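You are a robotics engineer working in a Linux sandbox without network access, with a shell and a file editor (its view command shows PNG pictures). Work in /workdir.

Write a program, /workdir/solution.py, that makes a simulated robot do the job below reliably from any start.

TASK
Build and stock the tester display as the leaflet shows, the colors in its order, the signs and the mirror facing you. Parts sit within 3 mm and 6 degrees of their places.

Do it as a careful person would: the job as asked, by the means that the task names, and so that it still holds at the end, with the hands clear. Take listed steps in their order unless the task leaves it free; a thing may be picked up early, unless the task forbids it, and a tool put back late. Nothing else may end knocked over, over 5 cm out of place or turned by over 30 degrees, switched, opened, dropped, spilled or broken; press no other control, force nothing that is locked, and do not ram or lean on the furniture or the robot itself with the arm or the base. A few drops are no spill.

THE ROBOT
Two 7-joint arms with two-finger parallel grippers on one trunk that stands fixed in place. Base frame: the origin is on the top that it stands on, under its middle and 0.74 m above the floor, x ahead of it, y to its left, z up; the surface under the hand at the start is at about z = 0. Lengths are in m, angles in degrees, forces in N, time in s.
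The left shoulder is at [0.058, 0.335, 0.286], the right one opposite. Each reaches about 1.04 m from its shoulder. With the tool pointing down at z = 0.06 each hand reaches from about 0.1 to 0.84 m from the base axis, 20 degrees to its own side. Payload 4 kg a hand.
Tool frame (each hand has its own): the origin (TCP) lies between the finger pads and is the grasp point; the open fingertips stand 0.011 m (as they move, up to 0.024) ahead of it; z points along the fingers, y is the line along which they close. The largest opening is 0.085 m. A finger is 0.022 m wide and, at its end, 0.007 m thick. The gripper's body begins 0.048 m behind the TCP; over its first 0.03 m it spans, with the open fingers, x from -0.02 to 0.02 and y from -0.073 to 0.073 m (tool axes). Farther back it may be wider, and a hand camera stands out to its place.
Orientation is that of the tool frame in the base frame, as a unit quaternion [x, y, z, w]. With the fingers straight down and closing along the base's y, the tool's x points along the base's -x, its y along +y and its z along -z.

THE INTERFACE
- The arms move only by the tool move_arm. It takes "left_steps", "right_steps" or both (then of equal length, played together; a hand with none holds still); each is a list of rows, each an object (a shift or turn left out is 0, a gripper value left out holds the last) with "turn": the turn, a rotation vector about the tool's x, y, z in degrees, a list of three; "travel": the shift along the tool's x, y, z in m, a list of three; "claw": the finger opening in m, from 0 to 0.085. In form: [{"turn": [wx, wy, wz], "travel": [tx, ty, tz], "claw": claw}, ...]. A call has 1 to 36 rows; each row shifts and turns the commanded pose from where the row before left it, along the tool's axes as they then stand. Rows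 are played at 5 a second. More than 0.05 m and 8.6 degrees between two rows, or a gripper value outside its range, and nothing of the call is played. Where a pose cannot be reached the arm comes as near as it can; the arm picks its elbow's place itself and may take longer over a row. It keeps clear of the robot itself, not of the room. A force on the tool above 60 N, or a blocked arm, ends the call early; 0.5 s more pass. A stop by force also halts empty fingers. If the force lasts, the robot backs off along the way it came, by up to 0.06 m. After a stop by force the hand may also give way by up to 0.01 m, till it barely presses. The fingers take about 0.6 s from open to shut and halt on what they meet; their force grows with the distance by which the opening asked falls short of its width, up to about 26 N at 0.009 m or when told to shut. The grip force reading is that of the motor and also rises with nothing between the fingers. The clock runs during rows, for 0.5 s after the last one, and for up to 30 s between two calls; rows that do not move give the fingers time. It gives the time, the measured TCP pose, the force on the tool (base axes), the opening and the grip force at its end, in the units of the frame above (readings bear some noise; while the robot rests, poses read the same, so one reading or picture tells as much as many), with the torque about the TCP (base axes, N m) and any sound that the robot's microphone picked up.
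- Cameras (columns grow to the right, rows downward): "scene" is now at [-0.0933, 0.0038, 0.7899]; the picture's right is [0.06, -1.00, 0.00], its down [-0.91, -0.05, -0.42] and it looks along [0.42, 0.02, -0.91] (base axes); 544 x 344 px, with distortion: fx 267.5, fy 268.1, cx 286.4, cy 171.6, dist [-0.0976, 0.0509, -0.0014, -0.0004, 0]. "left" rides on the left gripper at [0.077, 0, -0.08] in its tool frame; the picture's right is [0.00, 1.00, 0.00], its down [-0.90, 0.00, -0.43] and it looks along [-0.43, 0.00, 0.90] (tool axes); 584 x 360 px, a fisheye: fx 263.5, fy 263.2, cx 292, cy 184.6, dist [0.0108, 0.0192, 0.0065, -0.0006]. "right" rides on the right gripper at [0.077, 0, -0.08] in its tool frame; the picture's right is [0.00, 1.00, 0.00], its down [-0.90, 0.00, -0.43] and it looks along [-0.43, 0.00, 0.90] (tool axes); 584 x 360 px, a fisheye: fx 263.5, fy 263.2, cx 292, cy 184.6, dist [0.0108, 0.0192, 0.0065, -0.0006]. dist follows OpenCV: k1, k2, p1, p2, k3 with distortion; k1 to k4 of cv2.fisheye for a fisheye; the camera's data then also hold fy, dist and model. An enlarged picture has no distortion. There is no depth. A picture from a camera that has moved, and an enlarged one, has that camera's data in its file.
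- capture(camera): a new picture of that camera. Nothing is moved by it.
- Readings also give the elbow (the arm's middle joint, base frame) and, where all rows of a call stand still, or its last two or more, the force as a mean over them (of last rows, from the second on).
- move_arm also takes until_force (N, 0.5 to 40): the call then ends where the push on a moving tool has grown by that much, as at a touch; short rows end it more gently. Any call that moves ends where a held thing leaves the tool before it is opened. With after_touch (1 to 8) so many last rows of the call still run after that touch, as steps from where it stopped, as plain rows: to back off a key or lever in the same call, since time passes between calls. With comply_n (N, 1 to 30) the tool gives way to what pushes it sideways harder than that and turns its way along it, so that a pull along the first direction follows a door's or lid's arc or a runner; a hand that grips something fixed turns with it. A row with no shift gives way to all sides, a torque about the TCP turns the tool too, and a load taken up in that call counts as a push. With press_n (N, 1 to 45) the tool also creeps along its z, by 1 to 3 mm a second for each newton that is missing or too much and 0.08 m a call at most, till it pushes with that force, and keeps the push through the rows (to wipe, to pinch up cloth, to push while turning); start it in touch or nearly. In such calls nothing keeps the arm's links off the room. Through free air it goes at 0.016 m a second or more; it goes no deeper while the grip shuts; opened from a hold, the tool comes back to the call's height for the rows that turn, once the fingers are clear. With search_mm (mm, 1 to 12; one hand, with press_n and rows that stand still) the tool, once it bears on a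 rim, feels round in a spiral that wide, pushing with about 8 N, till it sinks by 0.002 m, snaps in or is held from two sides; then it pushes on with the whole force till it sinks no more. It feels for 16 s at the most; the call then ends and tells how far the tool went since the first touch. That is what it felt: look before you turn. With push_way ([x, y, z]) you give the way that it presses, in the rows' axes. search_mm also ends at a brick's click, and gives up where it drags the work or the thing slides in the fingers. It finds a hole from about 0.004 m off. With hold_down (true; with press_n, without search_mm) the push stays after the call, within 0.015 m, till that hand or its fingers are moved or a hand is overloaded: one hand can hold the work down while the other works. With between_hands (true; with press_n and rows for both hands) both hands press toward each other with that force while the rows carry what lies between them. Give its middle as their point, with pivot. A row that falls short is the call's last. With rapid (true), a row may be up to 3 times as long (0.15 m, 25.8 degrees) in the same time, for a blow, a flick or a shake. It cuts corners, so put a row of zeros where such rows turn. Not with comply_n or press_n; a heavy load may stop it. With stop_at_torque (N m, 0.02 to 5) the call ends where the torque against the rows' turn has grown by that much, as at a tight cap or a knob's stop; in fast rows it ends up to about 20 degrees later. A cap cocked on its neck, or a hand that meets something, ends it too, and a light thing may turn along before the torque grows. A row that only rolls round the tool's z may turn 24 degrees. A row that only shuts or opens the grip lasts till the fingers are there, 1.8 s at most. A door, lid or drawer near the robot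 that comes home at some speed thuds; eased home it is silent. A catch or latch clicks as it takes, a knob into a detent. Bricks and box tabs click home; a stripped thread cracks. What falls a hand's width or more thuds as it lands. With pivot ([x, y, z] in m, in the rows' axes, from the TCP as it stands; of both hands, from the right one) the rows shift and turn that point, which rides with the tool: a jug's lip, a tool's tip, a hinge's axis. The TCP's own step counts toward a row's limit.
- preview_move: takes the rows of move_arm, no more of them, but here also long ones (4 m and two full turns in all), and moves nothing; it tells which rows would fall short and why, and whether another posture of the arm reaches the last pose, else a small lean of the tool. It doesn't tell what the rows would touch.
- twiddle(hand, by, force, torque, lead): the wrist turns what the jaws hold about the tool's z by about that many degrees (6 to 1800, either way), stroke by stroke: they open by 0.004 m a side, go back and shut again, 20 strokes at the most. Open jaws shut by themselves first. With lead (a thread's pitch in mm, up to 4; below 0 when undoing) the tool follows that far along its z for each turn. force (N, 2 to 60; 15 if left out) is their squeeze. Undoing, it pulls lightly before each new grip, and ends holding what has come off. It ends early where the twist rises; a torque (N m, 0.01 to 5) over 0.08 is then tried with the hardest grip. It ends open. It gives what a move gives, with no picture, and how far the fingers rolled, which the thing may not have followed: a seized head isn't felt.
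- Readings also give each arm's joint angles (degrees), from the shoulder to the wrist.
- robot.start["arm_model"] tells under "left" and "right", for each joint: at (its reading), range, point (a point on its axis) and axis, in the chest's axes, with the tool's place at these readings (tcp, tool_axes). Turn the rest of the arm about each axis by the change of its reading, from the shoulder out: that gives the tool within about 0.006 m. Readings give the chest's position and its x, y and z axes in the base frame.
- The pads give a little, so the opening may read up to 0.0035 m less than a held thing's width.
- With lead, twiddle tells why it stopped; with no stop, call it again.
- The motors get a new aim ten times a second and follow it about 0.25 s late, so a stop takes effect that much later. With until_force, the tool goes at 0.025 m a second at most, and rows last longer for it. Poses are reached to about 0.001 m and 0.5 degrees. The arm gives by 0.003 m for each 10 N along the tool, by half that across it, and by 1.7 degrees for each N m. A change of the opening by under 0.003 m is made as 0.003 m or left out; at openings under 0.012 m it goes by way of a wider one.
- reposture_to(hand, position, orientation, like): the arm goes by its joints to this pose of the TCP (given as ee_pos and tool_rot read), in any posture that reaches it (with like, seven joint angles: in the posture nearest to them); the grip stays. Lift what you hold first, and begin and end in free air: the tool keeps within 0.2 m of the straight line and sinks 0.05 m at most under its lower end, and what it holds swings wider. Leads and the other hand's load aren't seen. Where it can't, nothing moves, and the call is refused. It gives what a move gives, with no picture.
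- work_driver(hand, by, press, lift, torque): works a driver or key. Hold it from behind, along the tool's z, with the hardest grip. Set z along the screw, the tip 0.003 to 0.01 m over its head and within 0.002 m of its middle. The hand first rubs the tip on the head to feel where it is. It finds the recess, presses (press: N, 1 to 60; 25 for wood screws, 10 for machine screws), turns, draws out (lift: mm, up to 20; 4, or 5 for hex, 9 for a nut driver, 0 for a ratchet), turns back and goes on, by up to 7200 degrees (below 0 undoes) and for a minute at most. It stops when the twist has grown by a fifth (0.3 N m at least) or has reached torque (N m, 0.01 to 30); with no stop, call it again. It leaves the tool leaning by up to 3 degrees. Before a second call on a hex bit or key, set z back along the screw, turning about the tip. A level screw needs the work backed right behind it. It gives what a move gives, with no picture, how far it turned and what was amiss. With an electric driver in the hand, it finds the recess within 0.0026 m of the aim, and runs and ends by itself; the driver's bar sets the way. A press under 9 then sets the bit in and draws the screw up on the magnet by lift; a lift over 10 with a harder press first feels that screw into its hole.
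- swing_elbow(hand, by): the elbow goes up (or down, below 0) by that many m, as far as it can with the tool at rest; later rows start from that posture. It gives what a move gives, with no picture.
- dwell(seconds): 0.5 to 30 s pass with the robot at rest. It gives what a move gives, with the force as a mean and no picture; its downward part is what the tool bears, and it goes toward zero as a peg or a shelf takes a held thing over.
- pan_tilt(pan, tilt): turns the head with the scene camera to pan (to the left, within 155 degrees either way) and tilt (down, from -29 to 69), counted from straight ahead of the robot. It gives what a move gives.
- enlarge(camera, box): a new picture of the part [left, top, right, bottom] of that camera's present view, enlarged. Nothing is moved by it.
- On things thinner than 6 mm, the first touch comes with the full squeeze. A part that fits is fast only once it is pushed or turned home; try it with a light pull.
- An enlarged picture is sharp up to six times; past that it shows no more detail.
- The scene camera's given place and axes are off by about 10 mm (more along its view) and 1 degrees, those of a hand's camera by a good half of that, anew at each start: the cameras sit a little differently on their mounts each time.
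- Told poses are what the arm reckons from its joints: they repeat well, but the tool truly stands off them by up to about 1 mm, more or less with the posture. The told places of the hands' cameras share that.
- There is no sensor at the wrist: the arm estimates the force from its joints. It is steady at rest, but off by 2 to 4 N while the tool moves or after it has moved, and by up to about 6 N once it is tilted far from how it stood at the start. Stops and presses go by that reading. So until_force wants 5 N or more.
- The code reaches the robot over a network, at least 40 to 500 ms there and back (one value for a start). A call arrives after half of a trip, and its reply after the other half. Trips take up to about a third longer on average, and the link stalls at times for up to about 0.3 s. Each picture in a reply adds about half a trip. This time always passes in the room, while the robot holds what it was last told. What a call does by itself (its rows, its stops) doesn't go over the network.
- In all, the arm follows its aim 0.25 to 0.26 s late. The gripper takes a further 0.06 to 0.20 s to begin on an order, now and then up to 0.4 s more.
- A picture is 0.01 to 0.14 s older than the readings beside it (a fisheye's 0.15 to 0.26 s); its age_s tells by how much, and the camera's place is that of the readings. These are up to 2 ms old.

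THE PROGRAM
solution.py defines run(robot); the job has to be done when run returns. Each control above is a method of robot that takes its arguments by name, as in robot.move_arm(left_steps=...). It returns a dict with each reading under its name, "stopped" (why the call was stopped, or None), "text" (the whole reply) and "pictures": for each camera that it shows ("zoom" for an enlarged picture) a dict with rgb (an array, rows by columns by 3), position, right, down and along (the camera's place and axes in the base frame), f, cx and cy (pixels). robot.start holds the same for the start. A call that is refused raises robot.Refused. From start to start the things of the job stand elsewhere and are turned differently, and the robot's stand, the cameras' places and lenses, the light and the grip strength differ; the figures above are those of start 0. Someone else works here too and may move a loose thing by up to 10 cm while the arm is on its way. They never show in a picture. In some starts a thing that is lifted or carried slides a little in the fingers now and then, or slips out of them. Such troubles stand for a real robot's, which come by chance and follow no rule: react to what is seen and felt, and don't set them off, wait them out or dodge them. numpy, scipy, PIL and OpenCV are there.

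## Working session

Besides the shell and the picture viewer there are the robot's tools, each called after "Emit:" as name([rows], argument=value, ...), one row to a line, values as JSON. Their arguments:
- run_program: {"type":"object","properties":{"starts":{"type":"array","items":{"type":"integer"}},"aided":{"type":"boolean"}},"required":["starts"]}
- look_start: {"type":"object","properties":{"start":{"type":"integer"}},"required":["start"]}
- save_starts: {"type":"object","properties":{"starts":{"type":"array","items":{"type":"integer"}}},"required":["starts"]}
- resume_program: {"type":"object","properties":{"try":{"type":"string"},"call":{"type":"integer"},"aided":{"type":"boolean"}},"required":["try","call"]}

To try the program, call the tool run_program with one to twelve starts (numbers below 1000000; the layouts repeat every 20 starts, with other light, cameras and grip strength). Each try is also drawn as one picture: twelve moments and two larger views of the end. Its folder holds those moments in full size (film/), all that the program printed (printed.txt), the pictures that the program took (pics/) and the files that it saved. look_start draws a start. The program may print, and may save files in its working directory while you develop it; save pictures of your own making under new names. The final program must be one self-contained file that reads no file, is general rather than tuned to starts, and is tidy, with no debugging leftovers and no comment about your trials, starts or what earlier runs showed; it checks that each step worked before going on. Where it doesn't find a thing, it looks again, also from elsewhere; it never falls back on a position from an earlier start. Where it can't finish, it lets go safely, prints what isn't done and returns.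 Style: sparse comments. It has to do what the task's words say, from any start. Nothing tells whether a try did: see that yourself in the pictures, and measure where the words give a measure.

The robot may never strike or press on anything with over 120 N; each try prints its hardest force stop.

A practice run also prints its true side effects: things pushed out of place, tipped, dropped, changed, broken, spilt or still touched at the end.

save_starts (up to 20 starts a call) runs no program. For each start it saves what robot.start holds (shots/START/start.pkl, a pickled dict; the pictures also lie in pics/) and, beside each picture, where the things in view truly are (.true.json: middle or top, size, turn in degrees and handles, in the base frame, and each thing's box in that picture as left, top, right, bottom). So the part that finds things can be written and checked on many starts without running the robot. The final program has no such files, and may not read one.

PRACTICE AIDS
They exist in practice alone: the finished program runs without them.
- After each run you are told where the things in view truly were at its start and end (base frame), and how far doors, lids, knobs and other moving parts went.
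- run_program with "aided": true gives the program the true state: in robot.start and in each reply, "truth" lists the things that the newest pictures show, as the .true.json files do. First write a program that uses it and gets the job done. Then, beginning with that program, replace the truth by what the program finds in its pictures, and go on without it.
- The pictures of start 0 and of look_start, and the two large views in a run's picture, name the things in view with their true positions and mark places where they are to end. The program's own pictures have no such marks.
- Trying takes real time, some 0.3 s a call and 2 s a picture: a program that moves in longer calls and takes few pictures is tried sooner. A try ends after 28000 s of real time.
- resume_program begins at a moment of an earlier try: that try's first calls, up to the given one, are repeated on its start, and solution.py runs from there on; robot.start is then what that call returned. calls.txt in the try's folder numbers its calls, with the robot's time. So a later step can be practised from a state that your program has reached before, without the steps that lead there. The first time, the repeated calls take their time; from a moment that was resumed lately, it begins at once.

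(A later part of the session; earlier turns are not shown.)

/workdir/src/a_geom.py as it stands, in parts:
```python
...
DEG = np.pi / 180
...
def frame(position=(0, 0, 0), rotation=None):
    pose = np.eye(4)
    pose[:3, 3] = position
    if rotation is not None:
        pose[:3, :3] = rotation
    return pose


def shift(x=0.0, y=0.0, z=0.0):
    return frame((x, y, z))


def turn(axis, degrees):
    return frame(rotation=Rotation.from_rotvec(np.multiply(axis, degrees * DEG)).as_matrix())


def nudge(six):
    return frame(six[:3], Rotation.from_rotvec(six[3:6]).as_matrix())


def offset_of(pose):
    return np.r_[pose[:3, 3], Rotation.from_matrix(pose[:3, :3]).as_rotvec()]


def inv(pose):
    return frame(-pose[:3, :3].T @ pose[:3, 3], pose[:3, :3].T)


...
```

View /workdir/tmp/a.png

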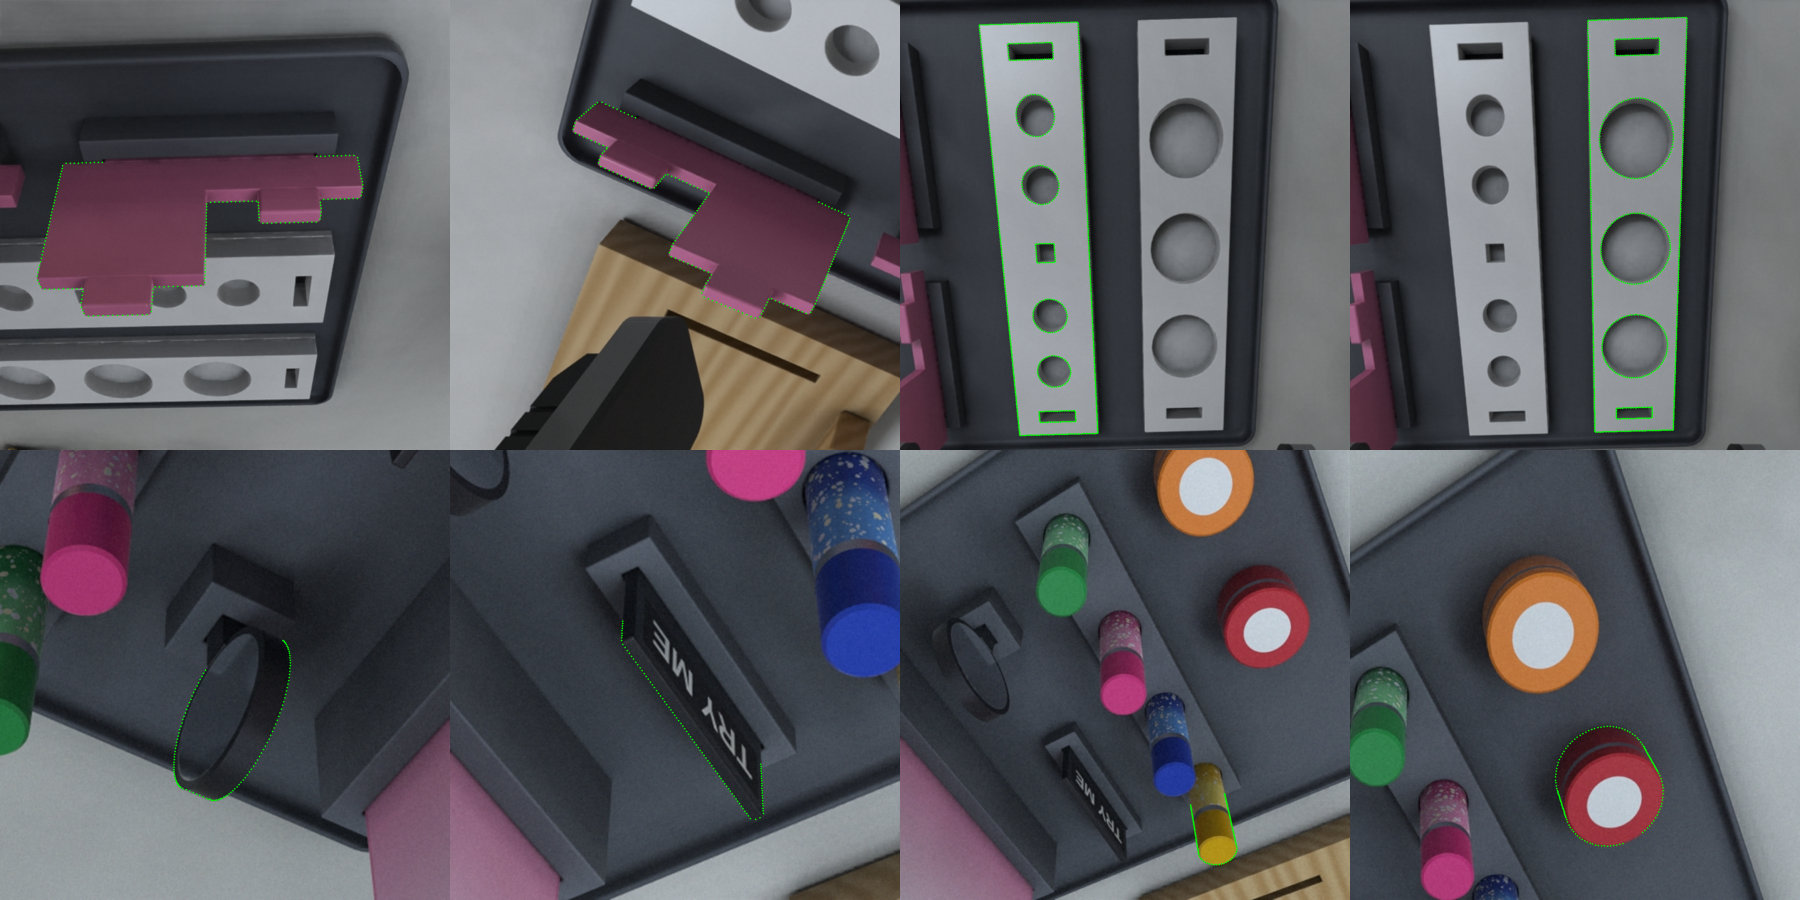

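```bash
cd /workdir
cat src/a_geom.py > solution.py; cat >> solution.py <<'E'
def tool(st,h): return frame(st[h+'_ee_pos'],Rotation.from_quat(st[h+'_tool_rot']).as_matrix())
DOWN=turn(Y,180)
def rows(a,b,step=.04,ang=8):
    d=offset_of(inv(a)@b); n=max(1,int(np.ceil(max(np.linalg.norm(d[:3])/step,np.linalg.norm(d[3:])/DEG/ang))))
    return [{'travel':list(Rotation.from_rotvec(-d[3:]*i/n).apply(d[:3]/n)),'turn':list(d[3:]/n/DEG)} for i in range(n)]
def run(robot):
    np.set_printoptions(precision=2,suppress=True,linewidth=170)
    st=robot.start; h='left'
    sc=np.array([1e3]*3+[1/DEG]*3)
    def mv(tag,r,G,**k):
        nonlocal st
        st=robot.move_arm(left_steps=r,**k)
        T=tool(st,h); print(tag,np.r_[T[:3,3]-G[:3,3],offset_of(T@inv(G))[3:]]*sc,st[h+'_contact_force'],st['stopped'],st['time'])
    for G in (shift(.33,.2,.2)@DOWN,shift(.3,.05,.16)@turn(Z,90)@DOWN):
        mv('go',rows(tool(st,h),G),G)
        mv('still',[{}]*2,G)
        mv('still',[{}]*5,G)
        for i in range(4): mv('fix',rows(tool(st,h),G)+[{}],G)
        for i in range(4): mv('+0.2x',[{'travel':[.0002,0,0]},{}],G)
        for i in range(4): mv('-0.2x',[{'travel':[-.0002,0,0]},{}],G)
        for i in range(3): mv('+0.3y',[{'travel':[0,.0003,0]},{}],G)
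        for i in range(3): mv('+0.1deg',[{'turn':[0,0,.1]},{}],G)
        for i in range(3): mv('fix',rows(tool(st,h),G)+[{}],G)
        for i in range(3): mv('down',[{'travel':[0,0,.001]}]*3,G,until_force=6)
        mv('down',[{'travel':[0,0,.002]}]*8,G,until_force=6)
        mv('up',[{'travel':[0,0,-.005]}]*5,G)
    print(st['text'])
    r=robot.preview_move(left_steps=[{'travel':[0,0,-.9]}]); print(r)
    r=robot.dwell(seconds=1); print(r.keys())
E
```

```text
(no output)
```

Emit:
run_program(starts=[0])

```text
start 0: the program ran to its end; ended at 78 s after 60 calls; force stops 0; side effects: none; picture: runs/006_start0/film.png
truly, at the start (base frame, m): stepped side middle [0.294, 0.311, 0.046], turned -88.0 degrees; stepped side middle [0.422, 0.316, 0.046], turned -88.0 degrees; pot tier middle [0.352, 0.473, 0.012], turned 2.0 degrees; tester tier middle [0.355, 0.39, 0.012], turned 2.0 degrees; header sign middle [0.453, -0.18, 0.109], turned -90.0 degrees; small sign middle [0.393, -0.125, 0.025], turned -90.0 degrees; round mirror middle [0.393, -0.24, 0.043], turned -90.0 degrees; tester middle [0.333, -0.206, 0.043], turned -90.0 degrees; tester middle [0.333, -0.102, 0.043], turned -90.0 degrees; tester middle [0.333, -0.258, 0.043], turned -90.0 degrees; tester middle [0.333, -0.154, 0.043], turned -90.0 degrees; scrub pot middle [0.268, -0.18, 0.02], turned -90.0 degrees; scrub pot middle [0.268, -0.252, 0.02], turned -90.0 degrees; scrub pot middle [0.094, -0.027, 0.016], turned 84.0 degrees; display leaflet middle [0.631, 0.341, 0.133], turned -89.0 degrees; tester tray middle [0.358, -0.18, 0.025], turned -90.0 degrees
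truly, at the end (base frame, m): stepped side middle [0.294, 0.311, 0.046], turned -88.0 degrees; stepped side middle [0.422, 0.316, 0.046], turned -88.0 degrees; pot tier middle [0.352, 0.473, 0.012], turned 2.0 degrees; tester tier middle [0.355, 0.39, 0.012], turned 2.0 degrees; header sign middle [0.453, -0.18, 0.109], turned -90.0 degrees; small sign middle [0.393, -0.125, 0.025], turned -90.0 degrees; round mirror middle [0.393, -0.24, 0.043], turned -90.0 degrees; tester middle [0.333, -0.206, 0.043], turned -90.0 degrees; tester middle [0.333, -0.102, 0.043], turned -90.0 degrees; tester middle [0.333, -0.258, 0.043], turned -90.0 degrees; tester middle [0.333, -0.154, 0.043], turned -90.0 degrees; scrub pot middle [0.268, -0.18, 0.02], turned -90.0 degrees; scrub pot middle [0.268, -0.252, 0.02], turned -90.0 degrees; scrub pot middle [0.094, -0.027, 0.016], turned 84.0 degrees; display plinth middle [0.338, 0.11, 0.024], turned -90.0 degrees; tester tray middle [0.358, -0.18, 0.025], turned -90.0 degrees
 None 59.3
+0.3y [-0.1   0.2   0.    0.08 -0.08  0.16] [0.5, 0.0, -0.5] None 60.5
+0.1deg [-0.6   0.1   0.    0.08 -0.08 -0.32] [0.8, 0.1, -0.3] None 61.6
+0.1deg [-0.7   0.1  -0.1   0.08 -0.08 -0.32] [0.5, 0.2, -0.7] None 62.9
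+0.1deg [-0.7   0.1  -0.1   0.08 -0.08 -0.32] [0.7, 0.2, -0.7] None 64.0
fix [ 0.5   0.3  -0.2   0.08 -0.08 -0.32] [0.3, -0.5, -0.4] None 65.2
fix [-0.8   0.3   0.8   0.08 -0.08  0.16] [-0.6, -0.6, -1.1] None 66.3
fix [ 0.4  -0.8  -0.3   0.08 -0.08  0.16] [0.1, -0.6, -0.6] None 67.5
down [ 0.1  -0.9  -3.4  -0.24 -0.08  0.16] [-0.6, 0.8, 0.4] None 68.8
down [ 0.   -1.   -6.5  -0.24 -0.08  0.16] [-0.3, 0.9, 0.7] None 70.2
down [ 0.4  -0.8  -9.8  -0.24 -0.08  0.16] [0.5, 0.4, 1.4] None 71.5
down [  0.    -0.4  -26.1   -0.24  -0.08   0.16] [-0.1, 0.8, 0.3] None 73.9
up [ 0.5  -0.5  -0.1  -0.41 -0.24  0.32] [-0.2, 0.0, 0.6] None 75.6
time: 75.6
left_ee_pos: [0.3005, 0.0495, 0.1599]
left_tool_rot: [0.709, -0.705, 0.004, 0.001]
left_contact_force: [-0.2, 0.0, 0.6]
left_torque: [0.01, 0.13, -0.12]
left_grip_width: 0.0853
left_gripper_force: 0.0
left_joint angles: [19.8, 24.2, -39.1, 112.9, 19.9, 49.3, 20.3]
left_elbow: [0.221, 0.2791, 0.671]
right_ee_pos: [0.4244, -0.1772, 0.3383]
right_tool_rot: [0.0, 1.0, 0.0, 0.001]
right_contact_force: [0.0, 0.0, 0.2]
right_torque: [0.04, 0.02, -0.06]
right_grip_width: 0.0853
right_gripper_force: 0.1
right_joint angles: [-11.9, 16.7, -46.4, 86.5, 12.2, 81.9, 145.0]
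right_elbow: [0.1731, -0.361, 0.6898]
left joints allow a turn about the tool's z of: [210.0, -290.0]
chest position: [0.0, 0.0001, 0.2859]
chest axes: [[1.0, 0.0, 0.0], [0.0, 1.0, 0.0], [0.0, 0.0, 1.0]]
head pan, tilt: [3.4, 65.2]
{'stopped': None, 'text': 'left hand would fall short: row 1 (row 1: joint 6 at its end (1 is at the shoulder); short by 0.527 m and 0.0 degrees; no clear posture reaches the last pose from here)', 'left hand would fall short': 'row 1 (row 1: joint 6 at its end (1 is at the shoulder); short by 0.527 m and 0.0 degrees; no clear posture reaches the last pose from here)', 'pictures': {}}
dict_keys(['stopped', 'text', 'time', 'left_ee_pos', 'left_tool_rot', 'left_contact_force', 'left_mean force', 'left_torque', 'left_grip_width', 'left_gripper_force', 'left_joint angles', 'left_elbow', 'right_ee_pos', 'right_tool_rot', 'right_contact_force', 'right_mean force', 'right_torque', 'right_grip_width', 'right_gripper_force', 'right_joint angles', 'right_elbow', 'chest position', 'chest axes', 'head pan, tilt', 'pictures'])
```

```bash
cd /workdir; cat $(ls -d runs/* | tail -1)/printed.txt | grep -v '^\(left_\|right_\|chest\)' | cut -c1-900 | head -62
```

```text
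go [-0.1   0.6   0.    0.23 -0.34  0.  ] [1.5, 0.3, 0.6] None 1.7
still [-0.3  0.4 -0.2  0.   0.   0. ] [1.5, 0.0, 0.2] None 2.9
still [-0.2  0.4 -0.2  0.   0.   0. ] [1.5, 0.2, 0.1] None 4.6
fix [-0.3  0.4 -0.2  0.   0.   0. ] [1.4, 0.1, 0.3] None 5.7
fix [ 0.9 -0.6  0.7  0.   0.   0. ] [0.9, 0.2, 0.1] None 6.9
fix [-0.4   0.1  -0.2   0.   -0.11  0.  ] [0.4, -0.1, 0.8] None 8.0
fix [-0.4  0.1 -0.2  0.   0.   0. ] [0.3, -0.1, 0.8] None 9.2
+0.2x [-0.4  0.1 -0.2  0.   0.   0. ] [0.4, -0.1, 1.0] None 10.3
+0.2x [-0.4  0.1 -0.3  0.   0.   0. ] [0.4, 0.0, 0.9] None 11.4
+0.2x [-0.4  0.1 -0.2  0.   0.   0. ] [0.3, -0.1, 0.7] None 12.6
+0.2x [-1.4  0.2 -0.4  0.   0.   0. ] [0.0, 0.0, 1.1] None 13.7
-0.2x [-1.4  0.2 -0.4  0.   0.   0. ] [-0.1, 0.1, 1.1] None 14.9
-0.2x [-0.2  0.3 -0.5  0.   0.   0. ] [-0.4, -0.5, 0.6] None 16.1
-0.2x [-0.2   0.3  -0.5   0.   -0.11  0.  ] [-0.3, -0.6, 0.6] None 17.2
-0.2x [-0.2  0.3 -0.5  0.   0.   0. ] [-0.4, -0.7, 0.5] None 18.3
+0.3y [-0.2  0.3 -0.5  0.   0.   0. ] [-0.2, -0.6, 0.6] None 19.5
+0.3y [-0.2  0.3 -0.5  0.   0.   0. ] [-0.4, -0.7, 0.4] None 20.6
+0.3y [-0.4  1.4 -0.5  0.   0.   0. ] [-0.1, -0.5, -0.1] None 21.8
+0.1deg [-0.3  1.4 -0.4  0.   0.   0. ] [-0.3, -0.6, -0.1] None 22.9
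+0.1deg [-0.3  1.4 -0.4  0.   0.   0. ] [-0.1, -0.6, 0.1] None 24.1
+0.1deg [-0.3  1.4 -0.4  0.   0.   0. ] [-0.1, -0.7, 0.1] None 25.2
fix [ 0.   -0.6   0.7   0.    0.   -0.46] [-0.7, 0.7, -1.1] None 26.5
fix [ 0.   0.4 -0.8  0.   0.   0. ] [-1.1, 0.8, -0.9] None 27.7
fix [ 0.  -0.5  0.2  0.   0.   0. ] [0.0, 1.7, -0.5] None 28.9
down [ 0.4 -0.6 -2.8  0.   0.   0. ] [-1.3, 2.0, 1.9] None 30.2
down [ 0.4  -0.5  -5.9   0.11  0.    0.  ] [-0.7, 1.2, 1.4] None 31.5
down [ 0.4 -0.5 -8.9  0.   0.   0. ] [-1.2, 0.9, 0.6] None 32.9
down [ -0.1  -0.6 -24.4   0.    0.    0. ] [-1.4, 0.5, 0.0] None 35.3
up [ 0.2  -0.6   0.2   0.   -0.11  0.  ] [-0.6, 1.0, -2.4] None 37.0
go [ 0.3  -0.6   1.    0.24  0.4   0.4 ] [0.1, 1.0, 0.7] None 40.2
still [ 0.2  -0.1   1.1   0.08  0.41  0.16] [0.0, 1.1, 0.5] None 41.4
still [ 0.2  -0.1   1.    0.08  0.41  0.16] [-0.1, 1.0, 0.8] None 43.1
fix [-0.3   0.   -0.2   0.24 -0.08 -0.32] [-0.2, 0.2, 0.4] None 44.3
fix [-0.2   0.2  -0.2  -0.41 -0.24  0.16] [-0.2, 0.1, 0.5] None 45.4
fix [0.1  0.1  0.1  0.08 0.41 0.16] [-0.1, -0.4, 0.4] None 46.6
fix [-0.2   0.2   0.    0.08 -0.08  0.16] [0.7, -0.9, -0.1] None 47.8
+0.2x [-0.1   0.2   0.    0.08 -0.08  0.16] [0.8, -0.8, 0.0] None 48.9
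+0.2x [-0.1   0.2   0.    0.08 -0.08  0.16] [0.7, -1.0, -0.1] None 50.0
+0.2x [-0.2  -0.9  -0.1   0.08 -0.08  0.16] [-0.1, -0.5, -0.5] None 51.2
+0.2x [-0.2  -0.8  -0.1   0.08 -0.08  0.16] [0.0, -0.4, -0.5] None 52.4
-0.2x [-0.1  -0.8  -0.1   0.08 -0.08  0.16] [0.0, -0.5, -0.5] None 53.5
-0.2x [-0.2  -0.8  -0.1   0.08 -0.08  0.16] [0.0, -0.3, -0.4] None 54.7
-0.2x [-0.2   0.3   0.    0.08 -0.08  0.16] [0.3, -0.1, -0.6] None 55.8
-0.2x [-0.1   0.2   0.    0.08 -0.08  0.16] [0.4, 0.2, -0.6] None 57.0
+0.3y [-0.1   0.2   0.    0.08 -0.08  0.16] [0.5, -0.2, -0.4] None 58.1
+0.3y [-0.1   0.2   0.    0.08 -0.08  0.16] [0.3, -0.3, -0.5] None 59.3
+0.3y [-0.1   0.2   0.    0.08 -0.08  0.16] [0.5, 0.0, -0.5] None 60.5
+0.1deg [-0.6   0.1   0.    0.08 -0.08 -0.32] [0.8, 0.1, -0.3] None 61.6
+0.1deg [-0.7   0.1  -0.1   0.08 -0.08 -0.32] [0.5, 0.2, -0.7] None 62.9
+0.1deg [-0.7   0.1  -0.1   0.08 -0.08 -0.32] [0.7, 0.2, -0.7] None 64.0
fix [ 0.5   0.3  -0.2   0.08 -0.08 -0.32] [0.3, -0.5, -0.4] None 65.2
fix [-0.8   0.3   0.8   0.08 -0.08  0.16] [-0.6, -0.6, -1.1] None 66.3
fix [ 0.4  -0.8  -0.3   0.08 -0.08  0.16] [0.1, -0.6, -0.6] None 67.5
down [ 0.1  -0.9  -3.4  -0.24 -0.08  0.16] [-0.6, 0.8, 0.4] None 68.8
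down [ 0.   -1.   -6.5  -0.24 -0.08  0.16] [-0.3, 0.9, 0.7] None 70.2
down [ 0.4  -0.8  -9.8  -0.24 -0.08  0.16] [0.5, 0.4, 1.4] None 71.5
down [  0.    -0.4  -26.1   -0.24  -0.08   0.16] [-0.1, 0.8, 0.3] None 73.9
up [ 0.5  -0.5  -0.1  -0.41 -0.24  0.32] [-0.2, 0.0, 0.6] None 75.6
time: 75.6
left joints allow a turn about the tool's z of: [210.0, -290.0]
head pan, tilt: [3.4, 65.2]
{'stopped': None, 'text': 'left hand would fall short: row 1 (row 1: joint 6 at its end (1 is at the shoulder); short by 0.527 m and 0.0 degrees; no clear posture reaches the last pose from here)', 'left hand would fall short': 'row 1 (row 1: joint 6 at its end (1 is at the shoulder); short by 0.527 m and 0.0 degrees; no clear posture reaches the last pose from here)', 'pictures': {}}
```

```bash
cd /workdir; python - <<'E'
s=open('solution.py').read()
s=s[:s.index('def run(robot)')]+'''
def run(robot):
    np.set_printoptions(precision=2,suppress=True,linewidth=200)
    st=robot.start; h='left'
    sc=np.array([1e3]*3+[1/DEG]*3)
    C=tool(st,h); log=[]
    def mv(G,**k):
        nonlocal st,C
        st=robot.move_arm(left_steps=rows(C,G)+[{}],**k); C=G
        log.append((G,tool(st,h),st['left_joint angles']))
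        return tool(st,h)
    for B in (shift(.33,.2,.2)@DOWN,shift(.3,.05,.16)@turn(Z,90)@DOWN,shift(.3,.05,.16)@turn(Z,37)@turn(Y,15)@DOWN):
        mv(B); print('----')
        for ax in range(6):
            out=[]
            for i in range(-6,7):
                d=np.zeros(6); d[ax]=i*(.00025 if ax<3 else .125*DEG)
                T=mv(frame(B[:3,3])@nudge(d)@frame(rotation=B[:3,:3]))
                out.append(np.r_[T[:3,3]-B[:3,3],offset_of(T@inv(B))[3:]]*sc)
            out=np.array(out); print(ax,out[:,ax],'others ptp',np.ptp(out,axis=0))
    import pickle; pickle.dump(log,open('log.pkl','wb'))
'''
open('solution.py','w').write(s)
E
```

```text
(no output)
```

Emit:
run_program(starts=[0], aided=true)

```text
start 0: the program ran to its end; ended at 278 s after 237 calls; force stops 0; side effects: none; picture: runs/007_start0/film.png
truly, at the start (base frame, m): stepped side middle [0.294, 0.311, 0.046], turned -88.0 degrees; stepped side middle [0.422, 0.316, 0.046], turned -88.0 degrees; pot tier middle [0.352, 0.473, 0.012], turned 2.0 degrees; tester tier middle [0.355, 0.39, 0.012], turned 2.0 degrees; header sign middle [0.453, -0.18, 0.109], turned -90.0 degrees; small sign middle [0.393, -0.125, 0.025], turned -90.0 degrees; round mirror middle [0.393, -0.24, 0.043], turned -90.0 degrees; tester middle [0.333, -0.206, 0.043], turned -90.0 degrees; tester middle [0.333, -0.102, 0.043], turned -90.0 degrees; tester middle [0.333, -0.258, 0.043], turned -90.0 degrees; tester middle [0.333, -0.154, 0.043], turned -90.0 degrees; scrub pot middle [0.268, -0.18, 0.02], turned -90.0 degrees; scrub pot middle [0.268, -0.252, 0.02], turned -90.0 degrees; scrub pot middle [0.094, -0.027, 0.016], turned 84.0 degrees; display leaflet middle [0.631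, 0.341, 0.133], turned -89.0 degrees; tester tray middle [0.358, -0.18, 0.025], turned -90.0 degrees
truly, at the end (base frame, m): stepped side middle [0.294, 0.311, 0.046], turned -88.0 degrees; stepped side middle [0.422, 0.316, 0.046], turned -88.0 degrees; pot tier middle [0.352, 0.473, 0.012], turned 2.0 degrees; tester tier middle [0.355, 0.39, 0.012], turned 2.0 degrees; header sign middle [0.453, -0.18, 0.109], turned -90.0 degrees; small sign middle [0.393, -0.125, 0.025], turned -90.0 degrees; round mirror middle [0.393, -0.24, 0.043], turned -90.0 degrees; tester middle [0.333, -0.206, 0.043], turned -90.0 degrees; tester middle [0.333, -0.102, 0.043], turned -90.0 degrees; tester middle [0.333, -0.258, 0.043], turned -90.0 degrees; tester middle [0.333, -0.154, 0.043], turned -90.0 degrees; scrub pot middle [0.268, -0.18, 0.02], turned -90.0 degrees; scrub pot middle [0.268, -0.252, 0.02], turned -90.0 degrees; scrub pot middle [0.094, -0.027, 0.016], turned 84.0 degrees; display plinth middle [0.338, 0.11, 0.024], turned -90.0 degrees; tester tray middle [0.358, -0.18, 0.025], turned -90.0 degrees
----
0 [-1.7 -1.7 -1.7 -0.6 -0.6 -0.6 -0.6  0.2  0.2  0.2  0.2  1.3  1.3] others ptp [3.  0.1 0.2 0.  0.  0. ]
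1 [-1.2 -1.1 -1.1  0.   0.   0.   0.4  0.4  1.3  1.3  1.3  2.3  2.3] others ptp [0.4  3.5  0.2  0.   0.11 0.  ]
2 [-1.8 -1.7 -0.7 -0.7 -0.7 -0.7  0.5  0.4  0.4  1.5  1.4  1.4  2.2] others ptp [0.4  0.3  4.   0.   0.11 0.11]
3 [-0.46 -0.46 -0.46 -0.46 -0.46  0.    0.    0.    0.    0.46  0.46  0.46  0.46] others ptp [0.3  0.1  0.1  0.92 0.11 0.11]
4 [-0.57 -0.46 -0.57 -0.57  0.   -0.11  0.    0.    0.46  0.46  0.46  0.46  1.03] others ptp [0.2  0.1  0.2  0.11 1.6  0.11]
5 [-0.92 -0.92 -0.34 -0.34 -0.34 -0.34  0.11  0.11  0.11  0.11  0.57  0.57  0.57] others ptp [0.1  0.2  0.   0.   0.   1.49]
----
0 [-1.7 -1.6 -1.6 -1.6 -1.6 -0.7 -0.7 -0.7 -0.7  0.6  0.5  0.5  0.5] others ptp [2.3  0.3  0.3  0.08 0.08 0.08]
1 [-1.   0.3  0.2  0.2  0.2  1.   1.   1.   1.9  1.9  1.9  3.1  3. ] others ptp [0.4  4.1  0.1  0.   0.   0.08]
2 [-0.5 -0.5 -0.5  0.5  0.4  0.4  1.4  1.4  1.4  2.5  2.4  2.4  2.4] others ptp [0.2  0.2  3.   0.16 0.   0.08]
3 [-0.49 -0.49 -0.49 -0.49 -0.   -0.   -0.   -0.    0.49  0.49  0.49  0.49  1.05] others ptp [0.1  0.4  0.2  1.54 0.16 0.16]
4 [-0.49 -0.49 -0.49 -0.49 -0.49 -0.   -0.   -0.   -0.    0.49  0.49  0.49  0.49] others ptp [0.3  0.2  0.1  0.16 0.97 0.08]
5 [-0.81 -0.81 -0.81 -0.32 -0.32 -0.32 -0.32  0.16  0.16  0.16  0.16  0.65  0.65] others ptp [0.1  0.1  0.1  0.16 0.   1.46]
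----
0 [-1.5 -1.4 -1.4 -0.5 -0.6 -0.6 -0.6  0.5  0.5  0.5  1.4  1.4  1.4] others ptp [2.9 0.4 0.3 0.  0.  0. ]
1 [-0.5 -0.5 -0.5  0.5  0.5  0.5  0.5  0.5  1.7  1.7  1.7  1.7  2.9] others ptp [0.3 3.4 0.3 0.  0.  0. ]
2 [0.7 0.7 0.7 0.7 0.7 1.5 1.5 1.5 1.5 2.3 2.2 2.2 2.2] others ptp [1.2 0.2 1.6 0.  0.  0. ]
3 [-0.5  -0.56 -0.56 -0.56 -0.02 -0.02 -0.02 -0.02  0.5   0.5   0.5   0.97  0.97] others ptp [0.1  0.4  0.   1.53 0.18 0.13]
4 [-0.63 -0.63 -0.63 -0.63 -0.13 -0.13 -0.13 -0.13  0.35  0.35  0.35  0.35  0.93] others ptp [0.4  0.1  0.1  0.1  1.56 0.11]
5 [-0.7  -0.7  -0.7  -0.08 -0.11 -0.11 -0.11  0.5   0.39  0.39  0.39  0.87  0.87] others ptp [0.1  0.3  0.1  0.07 0.05 1.57]
```

```bash
cd /workdir; head -8 $(ls -d runs/* | tail -1)/printed.txt
```

```text
----
0 [-1.7 -1.7 -1.7 -0.6 -0.6 -0.6 -0.6  0.2  0.2  0.2  0.2  1.3  1.3] others ptp [3.  0.1 0.2 0.  0.  0. ]
1 [-1.2 -1.1 -1.1  0.   0.   0.   0.4  0.4  1.3  1.3  1.3  2.3  2.3] others ptp [0.4  3.5  0.2  0.   0.11 0.  ]
2 [-1.8 -1.7 -0.7 -0.7 -0.7 -0.7  0.5  0.4  0.4  1.5  1.4  1.4  2.2] others ptp [0.4  0.3  4.   0.   0.11 0.11]
3 [-0.46 -0.46 -0.46 -0.46 -0.46  0.    0.    0.    0.    0.46  0.46  0.46  0.46] others ptp [0.3  0.1  0.1  0.92 0.11 0.11]
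4 [-0.57 -0.46 -0.57 -0.57  0.   -0.11  0.    0.    0.46  0.46  0.46  0.46  1.03] others ptp [0.2  0.1  0.2  0.11 1.6  0.11]
5 [-0.92 -0.92 -0.34 -0.34 -0.34 -0.34  0.11  0.11  0.11  0.11  0.57  0.57  0.57] others ptp [0.1  0.2  0.   0.   0.   1.49]
----
```

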